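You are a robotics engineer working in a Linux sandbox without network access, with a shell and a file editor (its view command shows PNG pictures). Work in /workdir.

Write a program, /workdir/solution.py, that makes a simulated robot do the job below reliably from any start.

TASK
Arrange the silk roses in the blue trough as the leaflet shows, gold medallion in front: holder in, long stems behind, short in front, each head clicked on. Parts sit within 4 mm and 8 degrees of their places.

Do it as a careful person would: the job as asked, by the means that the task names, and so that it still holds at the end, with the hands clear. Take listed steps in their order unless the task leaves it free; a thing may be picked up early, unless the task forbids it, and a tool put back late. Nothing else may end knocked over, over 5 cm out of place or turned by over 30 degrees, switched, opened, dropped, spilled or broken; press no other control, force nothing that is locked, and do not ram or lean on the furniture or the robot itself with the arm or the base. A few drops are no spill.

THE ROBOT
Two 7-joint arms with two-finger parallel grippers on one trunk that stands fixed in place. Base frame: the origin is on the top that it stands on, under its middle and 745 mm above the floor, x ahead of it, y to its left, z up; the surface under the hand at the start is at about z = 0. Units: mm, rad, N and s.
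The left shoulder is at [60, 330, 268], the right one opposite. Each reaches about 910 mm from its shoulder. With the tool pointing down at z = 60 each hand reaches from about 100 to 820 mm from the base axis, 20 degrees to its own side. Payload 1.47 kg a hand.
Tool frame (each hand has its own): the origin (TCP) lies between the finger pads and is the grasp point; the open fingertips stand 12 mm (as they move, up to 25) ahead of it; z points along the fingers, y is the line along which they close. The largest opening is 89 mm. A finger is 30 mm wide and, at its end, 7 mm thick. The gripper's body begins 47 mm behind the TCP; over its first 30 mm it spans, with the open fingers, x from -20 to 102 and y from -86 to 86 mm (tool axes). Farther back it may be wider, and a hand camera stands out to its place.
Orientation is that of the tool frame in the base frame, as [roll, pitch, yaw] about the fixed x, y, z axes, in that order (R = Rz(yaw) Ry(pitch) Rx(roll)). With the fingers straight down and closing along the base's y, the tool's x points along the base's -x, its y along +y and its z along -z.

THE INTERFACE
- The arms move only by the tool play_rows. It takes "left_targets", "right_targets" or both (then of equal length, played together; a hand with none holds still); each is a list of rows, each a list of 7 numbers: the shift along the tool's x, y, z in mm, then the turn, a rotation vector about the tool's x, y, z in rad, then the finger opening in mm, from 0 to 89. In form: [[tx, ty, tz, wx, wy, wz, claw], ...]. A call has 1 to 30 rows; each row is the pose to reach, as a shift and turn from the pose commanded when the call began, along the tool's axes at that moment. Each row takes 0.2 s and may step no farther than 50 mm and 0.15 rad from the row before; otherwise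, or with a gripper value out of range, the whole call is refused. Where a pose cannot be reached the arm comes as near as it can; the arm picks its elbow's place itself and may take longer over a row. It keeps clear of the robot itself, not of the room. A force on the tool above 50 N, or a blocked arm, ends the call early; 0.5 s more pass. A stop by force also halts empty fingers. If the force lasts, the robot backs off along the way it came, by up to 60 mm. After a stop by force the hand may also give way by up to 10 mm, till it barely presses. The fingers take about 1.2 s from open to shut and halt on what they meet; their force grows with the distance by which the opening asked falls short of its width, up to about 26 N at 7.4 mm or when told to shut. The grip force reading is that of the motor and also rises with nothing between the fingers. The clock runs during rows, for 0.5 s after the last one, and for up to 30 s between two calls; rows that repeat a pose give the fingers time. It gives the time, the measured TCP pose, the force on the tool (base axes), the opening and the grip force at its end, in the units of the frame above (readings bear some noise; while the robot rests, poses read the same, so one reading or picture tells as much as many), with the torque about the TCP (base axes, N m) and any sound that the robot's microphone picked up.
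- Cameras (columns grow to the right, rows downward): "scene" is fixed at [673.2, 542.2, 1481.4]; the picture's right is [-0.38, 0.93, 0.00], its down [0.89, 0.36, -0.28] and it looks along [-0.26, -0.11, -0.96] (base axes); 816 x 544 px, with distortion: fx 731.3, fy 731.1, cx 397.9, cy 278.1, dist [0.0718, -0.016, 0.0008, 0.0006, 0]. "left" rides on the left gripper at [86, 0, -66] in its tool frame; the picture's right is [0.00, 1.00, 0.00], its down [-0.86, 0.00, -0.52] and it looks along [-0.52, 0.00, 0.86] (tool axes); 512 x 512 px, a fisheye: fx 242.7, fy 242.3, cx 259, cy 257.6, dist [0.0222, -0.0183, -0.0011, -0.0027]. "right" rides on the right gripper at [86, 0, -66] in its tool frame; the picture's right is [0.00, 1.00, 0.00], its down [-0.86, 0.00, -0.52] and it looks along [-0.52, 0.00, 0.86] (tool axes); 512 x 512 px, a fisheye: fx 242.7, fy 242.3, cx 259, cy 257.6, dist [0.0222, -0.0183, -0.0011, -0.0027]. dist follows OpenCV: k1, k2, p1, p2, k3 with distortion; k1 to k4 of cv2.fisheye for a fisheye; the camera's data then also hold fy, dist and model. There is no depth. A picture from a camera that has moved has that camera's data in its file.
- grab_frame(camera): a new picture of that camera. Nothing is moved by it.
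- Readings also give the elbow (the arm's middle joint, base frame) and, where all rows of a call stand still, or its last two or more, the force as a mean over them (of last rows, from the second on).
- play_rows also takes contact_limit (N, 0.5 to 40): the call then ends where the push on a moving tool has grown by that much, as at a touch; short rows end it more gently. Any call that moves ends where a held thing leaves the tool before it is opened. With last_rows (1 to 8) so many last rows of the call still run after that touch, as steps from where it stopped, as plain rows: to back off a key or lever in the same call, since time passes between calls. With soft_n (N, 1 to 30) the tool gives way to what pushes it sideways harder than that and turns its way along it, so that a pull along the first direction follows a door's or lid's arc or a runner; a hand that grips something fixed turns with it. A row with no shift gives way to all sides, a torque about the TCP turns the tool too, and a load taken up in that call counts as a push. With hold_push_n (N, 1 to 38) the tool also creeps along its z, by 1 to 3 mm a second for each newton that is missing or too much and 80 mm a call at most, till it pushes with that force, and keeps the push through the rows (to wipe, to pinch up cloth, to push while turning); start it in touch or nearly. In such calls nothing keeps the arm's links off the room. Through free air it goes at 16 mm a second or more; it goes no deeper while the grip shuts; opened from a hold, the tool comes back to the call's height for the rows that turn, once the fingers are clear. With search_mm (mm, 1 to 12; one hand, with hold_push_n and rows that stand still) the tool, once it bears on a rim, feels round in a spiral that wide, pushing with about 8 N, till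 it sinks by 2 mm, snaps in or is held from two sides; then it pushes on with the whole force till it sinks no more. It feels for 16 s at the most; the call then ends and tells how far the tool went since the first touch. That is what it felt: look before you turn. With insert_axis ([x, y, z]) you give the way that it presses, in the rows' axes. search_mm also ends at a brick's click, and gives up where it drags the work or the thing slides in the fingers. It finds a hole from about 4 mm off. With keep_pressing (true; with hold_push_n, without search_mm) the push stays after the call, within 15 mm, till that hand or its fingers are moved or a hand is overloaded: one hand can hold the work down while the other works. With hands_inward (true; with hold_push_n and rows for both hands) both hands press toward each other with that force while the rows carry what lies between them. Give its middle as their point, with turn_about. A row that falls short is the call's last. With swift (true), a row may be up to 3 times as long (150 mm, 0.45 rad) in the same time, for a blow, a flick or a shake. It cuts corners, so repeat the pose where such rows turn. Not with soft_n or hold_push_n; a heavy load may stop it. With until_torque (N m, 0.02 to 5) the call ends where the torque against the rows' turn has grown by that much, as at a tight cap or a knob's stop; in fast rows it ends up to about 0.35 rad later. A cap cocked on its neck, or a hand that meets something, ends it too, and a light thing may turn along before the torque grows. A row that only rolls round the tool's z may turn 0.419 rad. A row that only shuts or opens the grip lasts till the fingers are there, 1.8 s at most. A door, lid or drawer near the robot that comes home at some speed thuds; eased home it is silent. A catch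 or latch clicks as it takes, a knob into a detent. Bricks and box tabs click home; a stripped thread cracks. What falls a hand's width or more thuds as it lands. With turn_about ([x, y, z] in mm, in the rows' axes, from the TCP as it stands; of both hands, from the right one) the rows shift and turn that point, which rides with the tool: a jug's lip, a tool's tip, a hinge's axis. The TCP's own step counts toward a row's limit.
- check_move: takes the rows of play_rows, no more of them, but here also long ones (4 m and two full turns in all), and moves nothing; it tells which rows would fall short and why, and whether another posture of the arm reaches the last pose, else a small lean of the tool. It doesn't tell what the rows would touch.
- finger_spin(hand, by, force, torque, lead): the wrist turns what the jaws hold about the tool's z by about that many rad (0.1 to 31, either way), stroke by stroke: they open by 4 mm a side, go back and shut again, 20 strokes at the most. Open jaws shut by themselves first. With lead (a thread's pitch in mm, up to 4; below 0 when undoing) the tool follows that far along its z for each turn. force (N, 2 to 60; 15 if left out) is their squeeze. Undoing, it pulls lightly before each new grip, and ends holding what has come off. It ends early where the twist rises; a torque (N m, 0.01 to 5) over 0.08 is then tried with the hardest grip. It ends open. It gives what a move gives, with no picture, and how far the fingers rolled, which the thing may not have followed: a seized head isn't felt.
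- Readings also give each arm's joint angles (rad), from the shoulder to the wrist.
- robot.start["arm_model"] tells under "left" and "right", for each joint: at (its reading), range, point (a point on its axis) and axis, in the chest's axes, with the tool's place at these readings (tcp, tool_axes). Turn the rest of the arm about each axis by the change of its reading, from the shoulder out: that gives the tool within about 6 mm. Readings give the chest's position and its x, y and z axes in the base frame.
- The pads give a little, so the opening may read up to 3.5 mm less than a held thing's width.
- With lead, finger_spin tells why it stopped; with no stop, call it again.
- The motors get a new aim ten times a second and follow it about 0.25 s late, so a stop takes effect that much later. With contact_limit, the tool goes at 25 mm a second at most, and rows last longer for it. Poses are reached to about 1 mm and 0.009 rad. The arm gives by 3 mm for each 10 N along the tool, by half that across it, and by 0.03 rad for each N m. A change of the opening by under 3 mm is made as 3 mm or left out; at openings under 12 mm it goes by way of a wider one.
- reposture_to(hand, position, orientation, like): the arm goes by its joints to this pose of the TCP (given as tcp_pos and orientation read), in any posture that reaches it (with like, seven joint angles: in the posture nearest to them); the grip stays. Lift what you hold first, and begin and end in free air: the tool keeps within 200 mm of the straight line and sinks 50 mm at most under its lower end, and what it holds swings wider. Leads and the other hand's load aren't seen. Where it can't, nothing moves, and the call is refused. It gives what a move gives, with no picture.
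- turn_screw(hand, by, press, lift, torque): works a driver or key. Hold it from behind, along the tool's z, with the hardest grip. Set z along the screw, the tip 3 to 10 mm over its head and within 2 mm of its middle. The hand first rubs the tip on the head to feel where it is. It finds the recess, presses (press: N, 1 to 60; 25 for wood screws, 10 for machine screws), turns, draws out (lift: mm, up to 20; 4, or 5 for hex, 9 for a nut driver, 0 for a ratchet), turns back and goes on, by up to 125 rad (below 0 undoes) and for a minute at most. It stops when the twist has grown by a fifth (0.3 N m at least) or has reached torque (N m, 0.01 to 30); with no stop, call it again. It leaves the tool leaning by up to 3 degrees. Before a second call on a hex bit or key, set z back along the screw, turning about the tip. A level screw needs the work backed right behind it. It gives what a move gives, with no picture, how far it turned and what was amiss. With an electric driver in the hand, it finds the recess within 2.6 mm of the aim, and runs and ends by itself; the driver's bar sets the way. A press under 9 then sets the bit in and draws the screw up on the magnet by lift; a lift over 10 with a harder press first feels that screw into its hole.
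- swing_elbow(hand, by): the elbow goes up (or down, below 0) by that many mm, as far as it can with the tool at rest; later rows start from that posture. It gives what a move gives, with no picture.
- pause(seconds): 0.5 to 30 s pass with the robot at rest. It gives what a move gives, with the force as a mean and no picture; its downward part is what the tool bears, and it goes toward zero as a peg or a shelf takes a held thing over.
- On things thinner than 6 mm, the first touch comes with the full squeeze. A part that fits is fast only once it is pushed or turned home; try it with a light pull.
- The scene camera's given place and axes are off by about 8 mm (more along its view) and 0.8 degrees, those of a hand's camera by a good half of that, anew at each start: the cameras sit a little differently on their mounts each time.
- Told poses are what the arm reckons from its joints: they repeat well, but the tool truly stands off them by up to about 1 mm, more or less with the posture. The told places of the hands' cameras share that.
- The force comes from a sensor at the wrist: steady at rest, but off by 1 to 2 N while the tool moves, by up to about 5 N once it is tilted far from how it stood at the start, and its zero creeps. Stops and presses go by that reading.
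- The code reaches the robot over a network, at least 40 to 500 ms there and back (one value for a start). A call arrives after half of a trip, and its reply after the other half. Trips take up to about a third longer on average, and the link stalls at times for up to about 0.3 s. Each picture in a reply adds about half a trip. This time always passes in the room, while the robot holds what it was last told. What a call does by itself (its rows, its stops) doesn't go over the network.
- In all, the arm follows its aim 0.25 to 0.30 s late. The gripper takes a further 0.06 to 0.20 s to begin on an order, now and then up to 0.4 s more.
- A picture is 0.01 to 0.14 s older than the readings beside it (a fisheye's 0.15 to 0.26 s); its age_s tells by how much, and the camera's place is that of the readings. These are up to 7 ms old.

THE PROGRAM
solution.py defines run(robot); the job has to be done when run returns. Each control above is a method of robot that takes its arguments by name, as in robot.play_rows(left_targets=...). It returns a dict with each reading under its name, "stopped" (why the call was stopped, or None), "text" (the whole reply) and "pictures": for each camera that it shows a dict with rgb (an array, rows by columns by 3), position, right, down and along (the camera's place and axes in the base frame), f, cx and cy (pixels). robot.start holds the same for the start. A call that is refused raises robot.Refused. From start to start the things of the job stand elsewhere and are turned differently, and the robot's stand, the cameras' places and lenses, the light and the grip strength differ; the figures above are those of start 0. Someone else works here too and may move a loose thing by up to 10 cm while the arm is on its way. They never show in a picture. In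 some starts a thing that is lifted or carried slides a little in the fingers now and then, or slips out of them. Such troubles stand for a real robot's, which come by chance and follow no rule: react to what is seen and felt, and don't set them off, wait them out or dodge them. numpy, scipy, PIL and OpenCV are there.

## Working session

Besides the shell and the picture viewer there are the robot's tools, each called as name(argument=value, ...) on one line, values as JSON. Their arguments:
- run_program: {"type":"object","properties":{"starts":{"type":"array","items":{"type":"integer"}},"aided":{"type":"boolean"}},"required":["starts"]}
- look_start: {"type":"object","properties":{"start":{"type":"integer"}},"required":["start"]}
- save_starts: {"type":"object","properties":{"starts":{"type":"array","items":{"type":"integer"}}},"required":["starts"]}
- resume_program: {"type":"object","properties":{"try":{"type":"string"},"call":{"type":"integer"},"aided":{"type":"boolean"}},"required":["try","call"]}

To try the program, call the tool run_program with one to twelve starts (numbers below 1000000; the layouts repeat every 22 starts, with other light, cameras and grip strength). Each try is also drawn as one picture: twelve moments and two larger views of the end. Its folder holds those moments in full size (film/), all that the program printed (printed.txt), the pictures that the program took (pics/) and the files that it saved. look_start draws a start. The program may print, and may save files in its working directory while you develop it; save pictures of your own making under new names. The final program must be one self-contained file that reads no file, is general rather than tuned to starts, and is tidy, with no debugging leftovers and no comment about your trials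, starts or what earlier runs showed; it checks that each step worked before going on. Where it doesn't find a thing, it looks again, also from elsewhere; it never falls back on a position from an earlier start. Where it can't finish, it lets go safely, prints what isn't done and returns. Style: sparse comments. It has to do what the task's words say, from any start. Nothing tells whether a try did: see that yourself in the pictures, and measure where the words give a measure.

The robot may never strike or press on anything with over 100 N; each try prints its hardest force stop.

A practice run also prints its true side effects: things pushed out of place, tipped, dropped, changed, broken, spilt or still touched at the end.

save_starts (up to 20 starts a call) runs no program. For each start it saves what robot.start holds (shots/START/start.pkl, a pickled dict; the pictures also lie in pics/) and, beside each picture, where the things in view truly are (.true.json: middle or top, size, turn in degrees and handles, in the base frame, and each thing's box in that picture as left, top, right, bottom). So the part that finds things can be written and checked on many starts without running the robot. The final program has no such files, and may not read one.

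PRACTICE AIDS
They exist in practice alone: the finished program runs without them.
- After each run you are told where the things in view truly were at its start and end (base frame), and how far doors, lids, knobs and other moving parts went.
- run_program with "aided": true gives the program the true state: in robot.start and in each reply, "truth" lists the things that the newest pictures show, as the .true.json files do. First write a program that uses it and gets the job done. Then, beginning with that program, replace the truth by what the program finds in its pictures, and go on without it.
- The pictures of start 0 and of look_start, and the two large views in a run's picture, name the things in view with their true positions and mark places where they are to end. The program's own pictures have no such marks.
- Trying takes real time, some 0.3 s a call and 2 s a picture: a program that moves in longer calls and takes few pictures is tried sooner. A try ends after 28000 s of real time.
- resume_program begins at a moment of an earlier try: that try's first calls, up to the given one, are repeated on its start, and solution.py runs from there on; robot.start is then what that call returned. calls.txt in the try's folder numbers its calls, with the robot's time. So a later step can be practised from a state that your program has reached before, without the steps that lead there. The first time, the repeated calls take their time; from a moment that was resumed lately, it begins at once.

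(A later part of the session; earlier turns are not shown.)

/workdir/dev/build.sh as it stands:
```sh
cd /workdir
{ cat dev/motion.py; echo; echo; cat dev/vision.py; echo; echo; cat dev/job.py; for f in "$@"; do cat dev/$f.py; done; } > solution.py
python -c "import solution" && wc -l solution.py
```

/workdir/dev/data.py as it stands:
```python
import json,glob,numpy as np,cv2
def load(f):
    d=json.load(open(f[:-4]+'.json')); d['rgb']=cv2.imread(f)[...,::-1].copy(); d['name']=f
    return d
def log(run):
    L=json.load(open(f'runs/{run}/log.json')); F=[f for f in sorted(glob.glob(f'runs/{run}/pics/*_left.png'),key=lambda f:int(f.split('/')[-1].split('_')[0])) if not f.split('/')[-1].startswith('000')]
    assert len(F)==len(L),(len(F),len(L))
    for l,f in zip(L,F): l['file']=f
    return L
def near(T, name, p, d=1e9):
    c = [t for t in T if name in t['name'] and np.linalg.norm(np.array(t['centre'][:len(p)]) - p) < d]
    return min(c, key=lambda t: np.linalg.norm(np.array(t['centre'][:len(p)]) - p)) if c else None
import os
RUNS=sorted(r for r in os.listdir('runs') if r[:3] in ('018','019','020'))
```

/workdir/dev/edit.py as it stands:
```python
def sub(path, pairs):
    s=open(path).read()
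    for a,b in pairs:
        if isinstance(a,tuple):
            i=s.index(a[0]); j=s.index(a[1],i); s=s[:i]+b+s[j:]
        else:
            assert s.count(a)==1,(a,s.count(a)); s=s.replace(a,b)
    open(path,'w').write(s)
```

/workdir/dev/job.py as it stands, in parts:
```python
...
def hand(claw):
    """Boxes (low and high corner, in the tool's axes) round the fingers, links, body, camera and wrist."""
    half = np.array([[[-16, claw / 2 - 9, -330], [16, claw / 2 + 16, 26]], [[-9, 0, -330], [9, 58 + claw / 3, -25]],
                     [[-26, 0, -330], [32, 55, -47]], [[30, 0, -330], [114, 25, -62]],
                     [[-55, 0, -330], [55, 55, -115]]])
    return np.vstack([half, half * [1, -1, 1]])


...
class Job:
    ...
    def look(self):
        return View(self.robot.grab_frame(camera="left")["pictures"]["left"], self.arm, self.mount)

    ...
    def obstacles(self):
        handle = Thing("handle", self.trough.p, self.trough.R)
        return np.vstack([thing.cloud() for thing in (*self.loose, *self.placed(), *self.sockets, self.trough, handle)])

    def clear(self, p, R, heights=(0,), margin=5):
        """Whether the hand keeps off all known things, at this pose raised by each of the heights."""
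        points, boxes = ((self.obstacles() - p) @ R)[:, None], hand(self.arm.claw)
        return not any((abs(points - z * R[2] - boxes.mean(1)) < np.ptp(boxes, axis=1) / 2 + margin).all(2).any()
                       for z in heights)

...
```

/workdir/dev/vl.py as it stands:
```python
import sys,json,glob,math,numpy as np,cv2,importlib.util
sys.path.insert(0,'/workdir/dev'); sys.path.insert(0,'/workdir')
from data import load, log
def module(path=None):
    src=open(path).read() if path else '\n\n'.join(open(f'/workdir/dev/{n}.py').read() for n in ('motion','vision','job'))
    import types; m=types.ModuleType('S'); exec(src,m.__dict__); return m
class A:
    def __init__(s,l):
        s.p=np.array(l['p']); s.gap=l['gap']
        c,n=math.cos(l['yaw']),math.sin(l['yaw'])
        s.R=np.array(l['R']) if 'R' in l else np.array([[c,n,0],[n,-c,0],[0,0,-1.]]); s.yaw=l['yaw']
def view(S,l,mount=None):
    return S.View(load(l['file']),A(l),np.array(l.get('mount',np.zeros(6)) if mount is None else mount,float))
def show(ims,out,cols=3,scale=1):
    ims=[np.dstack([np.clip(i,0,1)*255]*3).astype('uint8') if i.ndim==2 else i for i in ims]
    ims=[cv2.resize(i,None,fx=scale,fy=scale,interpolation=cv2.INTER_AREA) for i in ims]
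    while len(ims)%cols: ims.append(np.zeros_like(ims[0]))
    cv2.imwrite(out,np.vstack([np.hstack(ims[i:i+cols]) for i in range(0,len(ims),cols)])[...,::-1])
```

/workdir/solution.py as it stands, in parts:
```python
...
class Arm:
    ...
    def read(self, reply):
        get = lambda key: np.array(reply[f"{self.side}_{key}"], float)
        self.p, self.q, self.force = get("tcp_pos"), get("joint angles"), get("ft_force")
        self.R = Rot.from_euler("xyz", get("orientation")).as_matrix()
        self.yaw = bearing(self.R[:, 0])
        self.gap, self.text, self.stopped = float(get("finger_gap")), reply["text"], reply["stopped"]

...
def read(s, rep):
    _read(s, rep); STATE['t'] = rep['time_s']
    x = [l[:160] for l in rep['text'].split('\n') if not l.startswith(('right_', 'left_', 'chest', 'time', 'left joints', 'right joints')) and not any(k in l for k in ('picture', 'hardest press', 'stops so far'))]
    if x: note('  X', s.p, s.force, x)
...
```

```bash
cd /workdir; cat > dev/b4.py <<'EOF'
from vl import *
import re
np.set_printoptions(precision=1,suppress=True)
rows=[]
for d in sorted(glob.glob('runs/06[15]_*'))+sorted(glob.glob('runs/06[34]_*')):
    L=json.load(open(d+'/log.json')); aims=[]; look=None; kind=None; n=0
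    for line in open(d+'/dbg.txt'):
        w=line.split()
        if w[1]=='take': kind=w[2]; aims=[]; hz=float(re.search(r'\[(.*?)\]',line)[1].split()[2])
        if w[1]=='look' and w[3].startswith('track'): look=L[int(w[2])]
        if w[1]=='aim': aims.append(np.array(re.search(r'\[(.*?)\]',line)[1].split(),float))
        if w[1]=='put_head' and hz<8:
            st=min((np.array(p[1]) for p in look['placed'] if p[0] in('long','short')),key=lambda p:np.linalg.norm((p-aims[0])[:2]))
            T=[t for t in look['truth'] if 'rose stem' in t['name']]; tr=min(T,key=lambda t:np.linalg.norm((t['centre']-aims[0])[:2]))
            H=[t for t in look['truth'] if 'silk' in t['name'] and t['centre'][2]>230]
            R=np.array(look['R']); loc=lambda v:(R.T@np.r_[v[:2],0])[:2]
            c=np.array(tr['centre'])
            rows.append((d[5:],kind,tr['name'][:4],len(aims)-1,loc(aims[0]-c),loc(st-c),loc(aims[-1]-c),loc(np.array(H[0]['centre'])-look['p']) if H else np.zeros(2),H[0]['tilt'] if H else -1,look['yaw']))
for r in rows:
    if r[3]>2: print(r[0],r[1],r[2],r[3],'goal',r[4],'stored',r[5],'final',r[6],'held',r[7],r[8],'%.1f'%r[9])
for k in ('long','shor'):
    A=np.array([np.r_[r[4],r[5],r[6],r[7]] for r in rows if r[2]==k]); print(k,len(A),'mean',A.mean(0),'std',A.std(0))
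EOF
python dev/b4.py
```

```text
061_start1070 yellow shor 4 goal [-0.3  2. ] stored [-0.5  0.5] final [-1.3  0.8] held [ 0.7 -0.9] 0 1.6
061_start1137 yellow shor 6 goal [-0.2  1.6] stored [-0.1  0.9] final [ 0.5 -0.6] held [-1.   0.2] 1 -1.8
061_start1137 red long 4 goal [1.3 2.1] stored [0.  1.8] final [0.4 0.8] held [-0.3  0.5] 0 -1.8
065_start1005 pink shor 4 goal [0.7 1.5] stored [-0.4  0.5] final [-0.1 -0.3] held [0.9 0.8] 1 -1.8
065_start1005 white long 20 goal [ 2.8 -0.3] stored [ 0.  -1.1] final [-0.1 -0.7] held [ 2.2 -0.9] 1 -1.8
065_start1005 red long 15 goal [2.4 0.3] stored [ 0.7 -1.4] final [-1.2 -0.7] held [ 0.  -0.4] 1 -1.8
065_start1005 white long 15 goal [2.5 0.1] stored [0.6 2.5] final [ 0.3 -1.6] held [ 0.4 -0.2] 0 -1.8
065_start1010 pink shor 3 goal [-0.8 -3.1] stored [-1.8 -2.9] final [-1.3 -1.7] held [-0.4  1. ] 1 1.5
065_start1015 white long 15 goal [1.4 1.6] stored [-2.1  0.9] final [-1.8 -0.6] held [2.2 0.5] 1 0.9
063_start1001 red long 4 goal [0.6 1.2] stored [-0.3  1.8] final [-0.6 -0.2] held [-0.2  0.4] 2 -1.1
064_start1015 red long 4 goal [-0.4  1.6] stored [-1.6  0.3] final [-1.2 -0.4] held [2.2 0.2] 0 1.6
long 63 mean [ 0.2  0.4 -0.5 -0.2 -0.2  0.2  0.7  0. ] std [1.1 0.9 1.2 1.4 1.  0.9 1.  0.4]
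shor 79 mean [ 0.  -0.2 -0.9 -0.1 -0.2 -0.2  0.6  0.1] std [0.9 1.1 1.2 0.9 0.9 1.  0.8 0.4]
```

```bash
cd /workdir; cat >> dev/b4.py <<'EOF'
A=np.array([np.r_[r[4],r[5],r[6],r[7]] for r in rows])
for w in (0,.25,.35,.5):
    e=np.linalg.norm((1-w)*A[:,:2]+w*A[:,2:4],axis=1); f=np.linalg.norm((1-w)*A[:,:2]+w*A[:,2:4]-A[:,4:6],axis=1)
    print(w,'vs truth rms %.2f max %.1f'%(np.sqrt((e**2).mean()),e.max()),'vs final rms %.2f max %.1f'%(np.sqrt((f**2).mean()),f.max()))
EOF
python dev/b4.py | tail -4
```

```text
0 vs truth rms 1.45 max 3.2 vs final rms 0.92 max 3.9
0.25 vs truth rms 1.32 max 3.2 vs final rms 0.90 max 3.2
0.35 vs truth rms 1.31 max 3.2 vs final rms 0.95 max 3.0
0.5 vs truth rms 1.35 max 3.3 vs final rms 1.09 max 3.1
```

```bash
cd /workdir/dev; python - <<'EOF'
from edit import sub
sub('job.py', [
('''        points, boxes = ((self.obstacles() - p) @ R)[:, None], hand(self.arm.claw)
''', '''        points, boxes = ((self.obstacles() - p) @ R)[:, None], hand(1.4 * self.width if self.held else self.arm.claw)
'''),
])
EOF
cd ..; sh dev/build.sh dbg drop; awk 'length>120' dev/job.py dev/vision.py
```

```text
1494 solution.py
```

run_program(starts=[3,36,42,1004,1006,1009], aided=true)

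```text
start 3: the program ran to its end; ended at 901 s after 503 calls; force stops 0; side effects: none; picture: runs/066_start3/film.png
truly, at the start (base frame, mm): blue flower trough middle [307.0, 272.0, 47.0], turned 89.0 degrees; green stem holder middle [452.0, 270.0, 43.0], turned 89.0 degrees; long rose stem middle [278.0, -58.0, 73.0], turned 179.0 degrees; long rose stem middle [279.0, 17.0, 73.0], turned 179.0 degrees; long rose stem middle [280.0, 92.0, 73.0], turned 179.0 degrees; short rose stem middle [408.0, -59.0, 56.0], turned 179.0 degrees; short rose stem middle [409.0, 16.0, 56.0], turned 179.0 degrees; short rose stem middle [410.0, 91.0, 56.0], turned 179.0 degrees; white silk rose middle [414.0, 528.0, 42.0], turned 89.0 degrees; red silk rose middle [293.0, 447.0, 42.0], turned 89.0 degrees; white silk rose middle [295.0, 611.0, 42.0], turned 89.0 degrees; pink silk rose middle [413.0, 446.0, 42.0], turned 89.0 degrees; yellow silk rose middle [415.0, 610.0, 42.0], turned 89.0 degrees; pink silk rose middle [294.0, 529.0, 42.0], turned 89.0 degrees; brown work board middle [352.0, 271.0, 16.0], turned 89.0 degrees; rose leaflet middle [11.0, 619.0, 133.0], turned 72.0 degrees
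truly, at the end (base frame, mm): blue flower trough middle [307.0, 272.0, 47.0], turned 89.0 degrees; green stem holder middle [306.0, 272.0, 70.0], turned 89.0 degrees; long rose stem middle [280.0, 338.0, 108.0], turned 89.0 degrees; long rose stem middle [277.0, 206.0, 108.0], turned 90.0 degrees; long rose stem middle [278.0, 273.0, 108.0], turned 89.0 degrees; short rose stem middle [334.0, 206.0, 91.0], turned 91.0 degrees; short rose stem middle [335.0, 337.0, 91.0], turned 89.0 degrees; short rose stem middle [334.0, 272.0, 91.0], turned 90.0 degrees; white silk rose middle [414.0, 528.0, 42.0], turned 89.0 degrees; red silk rose middle [293.0, 447.0, 42.0], turned 89.0 degrees; white silk rose middle [295.0, 611.0, 42.0], turned 89.0 degrees; pink silk rose middle [413.0, 446.0, 42.0], turned 89.0 degrees; yellow silk rose middle [415.0, 610.0, 42.0], turned 89.0 degrees; pink silk rose middle [294.0, 529.0, 42.0], turned 89.0 degrees; brown work board middle [352.0, 271.0, 16.0], turned 89.0 degrees
long stem: it slipped out of the fingers (long)
long stem: it slipped out of the fingers (long)
short stem: it slipped out of the fingers (short)
short stem: it slipped out of the fingers (short)
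short stem: it slipped out of the fingers (short)

start 36: the program ran to its end; ended at 1015 s after 477 calls; force stops 0; side effects: none; picture: runs/066_start36/film.png
truly, at the start (base frame, mm): blue flower trough middle [311.0, 327.0, 47.0], turned 91.0 degrees; green stem holder middle [456.0, 330.0, 43.0], turned 91.0 degrees; long rose stem middle [281.0, -21.0, 22.0], turned 55.0 degrees; long rose stem middle [291.0, 72.0, 73.0], turned -179.0 degrees; long rose stem middle [289.0, 147.0, 73.0], turned -179.0 degrees; short rose stem middle [422.0, -1.0, 56.0], turned -179.0 degrees; short rose stem middle [421.0, 74.0, 56.0], turned -179.0 degrees; short rose stem middle [419.0, 149.0, 56.0], turned -179.0 degrees; white silk rose middle [411.0, 586.0, 42.0], turned 91.0 degrees; red silk rose middle [292.0, 502.0, 42.0], turned 91.0 degrees; white silk rose middle [289.0, 666.0, 42.0], turned 91.0 degrees; pink silk rose middle [412.0, 504.0, 42.0], turned 91.0 degrees; yellow silk rose middle [409.0, 668.0, 42.0], turned 91.0 degrees; pink silk rose middle [291.0, 584.0, 42.0], turned 91.0 degrees; brown work board middle [356.0, 328.0, 16.0], turned 91.0 degrees; rose leaflet middle [9.0, 658.0, 133.0], turned 89.0 degrees
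truly, at the end (base frame, mm): blue flower trough middle [311.0, 327.0, 47.0], turned 91.0 degrees; green stem holder middle [310.0, 328.0, 70.0], turned 91.0 degrees; long rose stem middle [282.0, 262.0, 108.0], turned -89.0 degrees; long rose stem middle [281.0, 328.0, 108.0], turned 90.0 degrees; long rose stem middle [280.0, 394.0, 108.0], turned 96.0 degrees; short rose stem middle [337.0, 395.0, 91.0], turned 92.0 degrees; short rose stem middle [338.0, 328.0, 91.0], turned 90.0 degrees; short rose stem middle [338.0, 263.0, 91.0], turned -88.0 degrees; white silk rose middle [411.0, 586.0, 42.0], turned 91.0 degrees; red silk rose middle [292.0, 502.0, 42.0], turned 91.0 degrees; white silk rose middle [289.0, 666.0, 42.0], turned 91.0 degrees; pink silk rose middle [412.0, 504.0, 42.0], turned 91.0 degrees; yellow silk rose middle [409.0, 668.0, 42.0], turned 91.0 degrees; pink silk rose middle [291.0, 584.0, 42.0], turned 91.0 degrees; brown work board middle [356.0, 328.0, 16.0], turned 91.0 degrees
long stem: it slipped out of the fingers (long)
long stem: it slipped out of the fingers (long)
short stem: it slipped out of the fingers (short)

start 42: the program ran to its end; ended at 1200 s after 564 calls; force stops 0; side effects: none; picture: runs/066_start42/film.png
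truly, at the start (base frame, mm): blue flower trough middle [388.0, 239.0, 47.0], turned 46.0 degrees; green stem holder middle [492.0, 138.0, 43.0], turned 46.0 degrees; long rose stem middle [140.0, 21.0, 73.0], turned 136.0 degrees; long rose stem middle [192.0, 74.0, 73.0], turned 136.0 degrees; long rose stem middle [245.0, 128.0, 73.0], turned 136.0 degrees; short rose stem middle [233.0, -70.0, 56.0], turned 136.0 degrees; short rose stem middle [285.0, -17.0, 56.0], turned 136.0 degrees; short rose stem middle [338.0, 37.0, 56.0], turned 136.0 degrees; white silk rose middle [643.0, 349.0, 42.0], turned 46.0 degrees; red silk rose middle [500.0, 375.0, 42.0], turned 46.0 degrees; white silk rose middle [615.0, 492.0, 42.0], turned 46.0 degrees; pink silk rose middle [586.0, 291.0, 42.0], turned 46.0 degrees; yellow silk rose middle [701.0, 408.0, 42.0], turned 46.0 degrees; pink silk rose middle [558.0, 433.0, 42.0], turned 46.0 degrees; rose leaflet middle [334.0, 631.0, 133.0], turned 56.0 degrees; brown work board middle [421.0, 208.0, 16.0], turned 46.0 degrees
truly, at the end (base frame, mm): blue flower trough middle [388.0, 239.0, 47.0], turned 46.0 degrees; green stem holder middle [388.0, 239.0, 70.0], turned 45.0 degrees; long rose stem middle [321.0, 212.0, 108.0], turned -135.0 degrees; long rose stem middle [415.0, 306.0, 108.0], turned 45.0 degrees; long rose stem middle [368.0, 260.0, 108.0], turned 47.0 degrees; short rose stem middle [361.0, 173.0, 91.0], turned 47.0 degrees; short rose stem middle [455.0, 267.0, 91.0], turned 46.0 degrees; short rose stem middle [408.0, 219.0, 91.0], turned 45.0 degrees; white silk rose middle [643.0, 349.0, 42.0], turned 46.0 degrees; red silk rose middle [500.0, 375.0, 42.0], turned 46.0 degrees; white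 silk rose middle [615.0, 492.0, 42.0], turned 46.0 degrees; pink silk rose middle [586.0, 291.0, 42.0], turned 46.0 degrees; yellow silk rose middle [701.0, 408.0, 42.0], turned 46.0 degrees; pink silk rose middle [558.0, 433.0, 42.0], turned 46.0 degrees; brown work board middle [421.0, 208.0, 16.0], turned 46.0 degrees
long stem: it slipped out of the fingers (long)
long stem: the hand touched something
long stem: the hand touched something
short stem: it slipped out of the fingers (short)
short stem: it slipped out of the fingers (short)

start 1004: the program ran to its end; ended at 868 s after 440 calls; force stops 0; side effects: none; picture: runs/066_start1004/film.png
truly, at the start (base frame, mm): blue flower trough middle [311.0, 327.0, 47.0], turned 91.0 degrees; green stem holder middle [456.0, 330.0, 43.0], turned 91.0 degrees; long rose stem middle [281.0, -21.0, 22.0], turned 55.0 degrees; long rose stem middle [291.0, 72.0, 73.0], turned -179.0 degrees; long rose stem middle [289.0, 147.0, 73.0], turned -179.0 degrees; short rose stem middle [422.0, -1.0, 56.0], turned -179.0 degrees; short rose stem middle [421.0, 74.0, 56.0], turned -179.0 degrees; short rose stem middle [419.0, 149.0, 56.0], turned -179.0 degrees; white silk rose middle [411.0, 586.0, 42.0], turned 91.0 degrees; red silk rose middle [292.0, 502.0, 42.0], turned 91.0 degrees; white silk rose middle [289.0, 666.0, 42.0], turned 91.0 degrees; pink silk rose middle [412.0, 504.0, 42.0], turned 91.0 degrees; yellow silk rose middle [409.0, 668.0, 42.0], turned 91.0 degrees; pink silk rose middle [291.0, 584.0, 42.0], turned 91.0 degrees; rose leaflet middle [9.0, 658.0, 133.0], turned 89.0 degrees; brown work board middle [356.0, 328.0, 16.0], turned 91.0 degrees
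truly, at the end (base frame, mm): blue flower trough middle [311.0, 327.0, 47.0], turned 91.0 degrees; green stem holder middle [311.0, 328.0, 70.0], turned 91.0 degrees; long rose stem middle [284.0, 261.0, 108.0], turned -89.0 degrees; long rose stem middle [283.0, 328.0, 108.0], turned 92.0 degrees; long rose stem middle [281.0, 393.0, 108.0], turned -91.0 degrees; short rose stem middle [338.0, 394.0, 91.0], turned 92.0 degrees; short rose stem middle [340.0, 263.0, 91.0], turned 91.0 degrees; short rose stem middle [339.0, 328.0, 91.0], turned 91.0 degrees; white silk rose middle [411.0, 586.0, 42.0], turned 91.0 degrees; red silk rose middle [292.0, 502.0, 42.0], turned 91.0 degrees; white silk rose middle [289.0, 666.0, 42.0], turned 91.0 degrees; pink silk rose middle [412.0, 504.0, 42.0], turned 91.0 degrees; yellow silk rose middle [409.0, 668.0, 42.0], turned 91.0 degrees; pink silk rose middle [291.0, 584.0, 42.0], turned 91.0 degrees; brown work board middle [356.0, 328.0, 16.0], turned 91.0 degrees
long stem: it slipped out of the fingers (long)
short stem: it slipped out of the fingers (short)

start 1006: the program ran to its end; ended at 1132 s after 475 calls; force stops 0; side effects: none; picture: runs/066_start1006/film.png
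truly, at the start (base frame, mm): blue flower trough middle [300.0, 312.0, 47.0], turned 90.0 degrees; green stem holder middle [445.0, 312.0, 43.0], turned 90.0 degrees; long rose stem middle [276.0, -19.0, 73.0], turned -180.0 degrees; long rose stem middle [276.0, 56.0, 73.0], turned -180.0 degrees; long rose stem middle [275.0, 131.0, 73.0], turned -180.0 degrees; short rose stem middle [471.0, -80.0, 11.0], turned 58.0 degrees; short rose stem middle [406.0, 57.0, 56.0], turned -180.0 degrees; short rose stem middle [405.0, 132.0, 56.0], turned -180.0 degrees; white silk rose middle [404.0, 569.0, 42.0], turned 90.0 degrees; red silk rose middle [284.0, 486.0, 42.0], turned 90.0 degrees; white silk rose middle [283.0, 650.0, 42.0], turned 90.0 degrees; pink silk rose middle [404.0, 487.0, 42.0], turned 90.0 degrees; yellow silk rose middle [403.0, 651.0, 42.0], turned 90.0 degrees; pink silk rose middle [284.0, 568.0, 42.0], turned 90.0 degrees; brown work board middle [345.0, 312.0, 16.0], turned 90.0 degrees
truly, at the end (base frame, mm): blue flower trough middle [300.0, 312.0, 47.0], turned 90.0 degrees; green stem holder middle [298.0, 310.0, 70.0], turned 90.0 degrees; long rose stem middle [271.0, 377.0, 108.0], turned 89.0 degrees; long rose stem middle [270.0, 244.0, 108.0], turned -89.0 degrees; long rose stem middle [270.0, 311.0, 108.0], turned 89.0 degrees; short rose stem middle [326.0, 245.0, 91.0], turned -89.0 degrees; short rose stem middle [327.0, 310.0, 91.0], turned 90.0 degrees; short rose stem middle [326.0, 377.0, 91.0], turned 92.0 degrees; white silk rose middle [404.0, 569.0, 42.0], turned 90.0 degrees; red silk rose middle [284.0, 486.0, 42.0], turned 90.0 degrees; white silk rose middle [283.0, 650.0, 42.0], turned 90.0 degrees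; pink silk rose middle [404.0, 487.0, 42.0], turned 90.0 degrees; yellow silk rose middle [403.0, 651.0, 42.0], turned 90.0 degrees; pink silk rose middle [284.0, 568.0, 42.0], turned 90.0 degrees; brown work board middle [345.0, 312.0, 16.0], turned 90.0 degrees
holder: the hand touched something
long stem: it slipped out of the fingers (long)
short stem: it slipped out of the fingers (short)

start 1009: the program ran to its end; ended at 1185 s after 628 calls; force stops 0; side effects: none; picture: runs/066_start1009/film.png
truly, at the start (base frame, mm): blue flower trough middle [349.0, 191.0, 47.0], turned 87.0 degrees; green stem holder middle [494.0, 183.0, 43.0], turned 87.0 degrees; long rose stem middle [307.0, -137.0, 73.0], turned 177.0 degrees; long rose stem middle [311.0, -63.0, 73.0], turned 177.0 degrees; long rose stem middle [315.0, 12.0, 73.0], turned 177.0 degrees; short rose stem middle [437.0, -144.0, 56.0], turned 177.0 degrees; short rose stem middle [441.0, -69.0, 56.0], turned 177.0 degrees; short rose stem middle [445.0, 6.0, 56.0], turned 177.0 degrees; white silk rose middle [467.0, 442.0, 42.0], turned 87.0 degrees; red silk rose middle [343.0, 366.0, 42.0], turned 87.0 degrees; white silk rose middle [352.0, 530.0, 42.0], turned 87.0 degrees; pink silk rose middle [463.0, 360.0, 42.0], turned 87.0 degrees; yellow silk rose middle [472.0, 524.0, 42.0], turned 87.0 degrees; pink silk rose middle [348.0, 448.0, 42.0], turned 87.0 degrees; rose leaflet middle [79.0, 608.0, 133.0], turned 84.0 degrees
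truly, at the end (base frame, mm): blue flower trough middle [349.0, 191.0, 47.0], turned 87.0 degrees; green stem holder middle [350.0, 190.0, 70.0], turned 87.0 degrees; long rose stem middle [326.0, 257.0, 108.0], turned 87.0 degrees; long rose stem middle [318.0, 126.0, 108.0], turned -92.0 degrees; long rose stem middle [321.0, 192.0, 108.0], turned 87.0 degrees; short rose stem middle [382.0, 254.0, 91.0], turned 89.0 degrees; short rose stem middle [378.0, 189.0, 91.0], turned 88.0 degrees; short rose stem middle [374.0, 122.0, 91.0], turned -91.0 degrees; white silk rose middle [467.0, 442.0, 42.0], turned 87.0 degrees; red silk rose middle [343.0, 366.0, 42.0], turned 87.0 degrees; white silk rose middle [352.0, 530.0, 42.0], turned 87.0 degrees; pink silk rose middle [463.0, 360.0, 42.0], turned 87.0 degrees; yellow silk rose middle [472.0, 524.0, 42.0], turned 87.0 degrees; pink silk rose middle [348.0, 448.0, 42.0], turned 87.0 degrees; brown work board middle [394.0, 188.0, 16.0], turned 87.0 degrees
long stem: it slipped out of the fingers (long)
long stem: it slipped out of the fingers (long)
short stem: it slipped out of the fingers (short)
short stem: it slipped out of the fingers (short)
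```

```bash
cd /workdir; grep -B6 "TROUBLE the hand" runs/066_start42/dbg.txt runs/066_start1006/dbg.txt -h | tr -s ' ' | sed 's/\["stopped in row \([0-9]*\) (left hand): the force on the tool.*/STOP \1/' | cut -c1-190; grep -A8 "TROUBLE the hand" runs/066_start1006/dbg.txt | tr -s ' ' | cut -c1-150
```

```text
 391.4 look 50 inspect<study_fallen [180. 92.3 127.9] 1.32 16.0
 403.9 look 51 inspect<study_fallen [179.4 92.5 127.8] -2.87 16.0
 419.0 look 52 inspect<study_fallen [179.5 93. 128.7] -0.77 16.0
 419.0 fit best_fit long [136.26 45.66 42.24] d [-0.18 0.05 0.01] dyaw -1.3 share 0.96 err [-3.04 -1.79 2.16] yaw -0.4 tilt 102.7/103
 419.0 study_fallen long [178.96 91.21 28.16] 47 lean 103 share 0.96 err [-3.04 -1.79 2.16] yaw -0.4 tilt 102.7/103
 434.2 X [152.3 62.7 104.4] [-0.2 0.5 0. ] ['left hand out of reach, approached as far as the arm can: row 1 (row 1: joint 1 at its end (1 is at the shoulder); short by 5.0 mm and 0.0 rad)']
 434.2 TROUBLE the hand touched something
--
 488.6 look 60 inspect<study_fallen [179.7 92.2 127.3] 1.31 15.7
 501.1 look 61 inspect<study_fallen [179.1 91.9 127.2] -2.87 15.7
 516.1 look 62 inspect<study_fallen [180.2 93. 126.6] -0.77 15.7
 516.1 fit best_fit long [136.23 45.71 42.19] d [-0.08 -0.1 0.37] dyaw 0.3 share 0.95 err [-2.97 -1.79 2.25] yaw -0.6 tilt 102.6/103
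 516.1 study_fallen long [179.03 91.21 28.25] 47 lean 103 share 0.95 err [-2.97 -1.79 2.25] yaw -0.6 tilt 102.6/103
 529.6 X [142.7 51.7 128.7] [-0.5 0.2 0.3] ['left hand out of reach, approached as far as the arm can: row 10 (row 10: joint 1 at its end (1 is at the shoulder); short by 3.0 mm and 0.0 rad)
 529.6 TROUBLE the hand touched something
--
 85.1 prepare [-3.75 -0.3 5.73 -8.44 -0.86 -2.09] trough [300.08 311.5 0. ] 90.1
 90.4 look 17 track<approach [300.3 251.3 215.3] 1.57 88.8
 90.4 fit refit_trough trough [300.21 311.38 0. ] d [ 0.12 -0.12 0. ] dyaw -0.0 share 0.97 err [ 0.21 -0.62 0. ] yaw 0.1 tilt 0.0/0
 90.4 fit refit_trough trough [300.21 311.38 0. ] d [ 0.12 -0.12 0. ] dyaw -0.0 share 0.97 err [ 0.21 -0.62 0. ] yaw 0.1 tilt 0.0/0
 97.8 look 18 pick_holder<put_holder [444.9 312.3 148.8] 1.58 88.8
 102.9 X [444.8 312.1 100.1] [-0.1 0.4 0.8] STOP 4
 102.9 TROUBLE the hand touched something
 102.9 TROUBLE the hand touched something
 110.6 look 19 track<approach [300.4 251.8 214.8] 1.57 88.4
 110.6 fit refit_trough trough [300.92 311.73 0. ] d [0.71 0.36 0. ] dyaw 0.3 share 0.97 err [ 0.92 -0.27 -0. ] yaw 0.5 tilt 0.0/0
 110.6 fit refit_trough trough [300.92 311.73 0. ] d [0.71 0.36 0. ] dyaw 0.3 share 0.97 err [ 0.92 -0.27 -0. ] yaw 0.5 tilt 0.0/0
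 118.0 look 20 pick_holder<put_holder [444.4 312.7 149.6] 1.57 88.4
 125.3 look 21 pick_holder<put_holder [415.6 253.5 150.1] 1.58 88.4
 132.7 take holder [-0.52 0. 27.8 ] gap 10.0
 136.9 lift [-0.2 0.1 -1.7]
 136.9 look 22 track<put_holder [415.2 254.6 228.2] 1.59 10.0
```

```bash
cd /workdir; cp dev/job.py dev/job_v4.bak; cp dev/vision.py dev/vision_v4.bak; sh dev/build.sh; python -m pyflakes solution.py 2>&1 | head -3; python - <<'EOF'
import ast,re
src=open('/workdir/solution.py').read(); t=ast.parse(src)
names=[n.name for n in ast.walk(t) if isinstance(n,(ast.FunctionDef,ast.ClassDef))]
names+=[x.id for n in t.body if isinstance(n,ast.Assign) for tg in n.targets for x in ast.walk(tg) if isinstance(x,ast.Name)]
names+=[n.attr for n in ast.walk(t) if isinstance(n,ast.Attribute) and isinstance(n.ctx,ast.Store)]
print([n for n in sorted(set(names)) if len(re.findall(r'\b'+n+r'\b',src))<2])
print([l for l in src.split('\n') if 'open(' in l or 'truth' in l])
EOF
diff dev/job_v3.bak dev/job.py | grep '^[>]' | cut -c3- | head -150
```

```text
1408 solution.py
python3.13: No module named pyflakes
[]
[]
    half = np.array([[[-16, claw / 2 - 9, -330], [16, claw / 2 + 16, 26]], [[-9, 0, -330], [9, 58 + claw / 3, -25]],
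                     [[-26, 0, -330], [32, 55, -47]], [[30, 0, -330], [114, 25, -62]],
                     [[-55, 0, -330], [55, 55, -115]]])
    return np.vstack([half, half * [1, -1, 1]])
def stem_grips(stem):
def head_grips(head):
    """Tool poses across a fallen head's rim; those that close in its plane and point along its axis come first."""
    axis, poses = head.R[:, 2], []
    for lean, turn in itertools.product((1.1, SIDE[0], 0.6, 0.3, 0), np.arange(12) * PI / 6):
        R = tipped(bearing(axis) + turn, lean) @ down(PI)
        p = head.p - 12 * R[:, 2]
        p[2] += max(BOARD + 3 - (p + R @ [-15, 0, 23])[2], 0)
        if abs(axis @ R[:, 1]) < 0.45:
            poses += [(p, R), (p + 8 * UP, R)]
    return sorted(poses, key=lambda pose: 5 * abs(axis @ pose[1][:, 1]) + axis @ pose[1][:, 2])


        points, boxes = ((self.obstacles() - p) @ R)[:, None], hand(1.4 * self.width if self.held else self.arm.claw)
            kind, self.held = self.held.kind, None
    def laying(self, p, heading):
        """How the held thing may come to lie at p, and the tool's poses to leave it there and to take it again."""
        thing = self.held.on(self.arm)
        if thing.kind in LENGTH:
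            laid = lying(at(p, BOARD + 9), way(heading), [thing.kind])[1]
            turned = Thing(thing.kind, laid.p, spin(heading - bearing(thing.R[:, 2])) @ thing.R)
            return laid, self.tool_pose(turned), next(stem_grips(laid))
        laid, aslant = Thing(thing.kind, at(p, SIDE[1]), tipped(heading, SIDE[0])), math.atan2(*-self.held.R[::2, 2])
        R = tipped(heading + PI * (aslant < -0.1), np.clip(-aslant, -0.45, 1.1)) @ down(PI)
        return laid, (laid.p - R @ self.held.p, R), head_grips(laid)[0]

        """Lay the held thing on another, free part of the board, where there is room to take it again."""
        length, gap = (LENGTH[self.held.kind], 35) if self.held.kind in LENGTH else (0, 55)
        places = self.board.point(box((0, 45, -45, 90, -90, 150, -150), (-100, -70, -125), [0]))
            laid, tool, again = self.laying(p, a)
            ends = laid.point(np.outer((0, 0.5, 1), length * UP))[:, None, :2]
            if np.linalg.norm(taken - ends, axis=2).min() > gap and self.room(*again, 12) and self.room(*tool):
        """Put a stem on a free place, a head or the holder back where it was taken."""
        self.fly((at(p, CRUISE), R))
    def inspect(self, thing):
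        """Pictures of a fallen thing from three sides."""
        middle, views = thing.middle(), []
        for turn in (0.5, 2.6, 4.7):
            self.rise()
            self.hover(at(middle, CRUISE), bearing(thing.R[:, 2]) + turn + np.array([0, 0.4, -0.4]))
            for z in np.arange(middle[2] + 100, CRUISE, 25):
                if self.clear(at(middle, z - 5), self.arm.R, range(0, 140, 20)):
                    self.ease(at(middle, z), step=20)
                    break
            views.append(self.look())
        return views

    def reach_down(self, grips, ahead):
        """Come down to just over the first grip that has room. Grips count as tried by a point ahead of the TCP."""
        for margin, (p, R) in itertools.product((5, 0), grips):
            if all(span(p + ahead * R[:, 2], tried) > 8 for tried in self.gripped) and self.room(p, R, margin):
                break
        else:
            raise Trouble("there is no room for the hand")
        self.gripped.append(p + ahead * R[:, 2])
        self.rise()
        self.fly((at(p, CRUISE), R))
        self.ease(p + 45 * UP, R, step=15)
        self.ease(p + 14 * UP, R, step=8)
        return p, R

        grid = Grid(Thing("board", at(stem.middle(), 0)), 200, 200, 2)
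        found = find_fallen(self.inspect(stem), grid, self.trough, self.loose + self.placed(), [stem.kind], [stem])
        p, R = self.reach_down(stem_grips(stem), 26)
        self.arm.move(p - 9 * UP, R, step=2, contact_limit=3)
        if self.arm.p[2] > p[2] - 1.5:
        views, grid, self.loose = self.survey(), Grid(self.board, 760, 300, 2), []
            heads = find_heads(views, grid, self.trough, colour)
            if len(heads) < wanted:
                heads += [head for head in sorted(find_heads(views, grid, self.trough, colour, True), key=self.tries)
                          if all(span(head.p, other.p) > 40 for other in heads)]
            self.loose += heads[:wanted]
            not self.clear(head.p + 5 * UP, down(a)), not self.reaches(at(head.p, 240), down(a))))
        self.ease(head.p + 5 * UP, down(heading))
        if head.p[2] > 46:
            self.sockets.append(Thing("pin", at(head.p, BOARD)))
    def fetch_head(self, head):
        """Take a head that may have fallen. It is set down as upright as the wrist allows, till it stands."""
        for _ in range(6):
            self.arm.grip(66)
            head = fit_head(without(self.inspect(head), [*self.loose, *self.placed(), self.trough]), head)
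            if head.share < 0.6:
                raise Trouble("the head isn't where it was")
            if head.lean < 0.1:
                return self.pick_head(Thing(head.kind, head.p, self.board.R))
            self.ease(*self.reach_down(head_grips(head), -60), step=3)
            self.take(head, 48.5)
            self.gripped = []
            self.lift()
            head = self.lay_down()
        raise Trouble("the head doesn't stand up")

        (self.fetch_head if self.upset else self.pick_head)(self.choose(HEADS[hole]))
                self.loose, self.arm.wrist, self.upset = [], -1, True
        for last, (hole, colour) in itertools.product((False, True), HEADS.items()):
            # A back head waits for the one before it, as it would be in the fingers' way.
            if hole in self.stems and hole not in self.heads and (last or hole % 2 == 0 or hole - 1 in self.heads):
```

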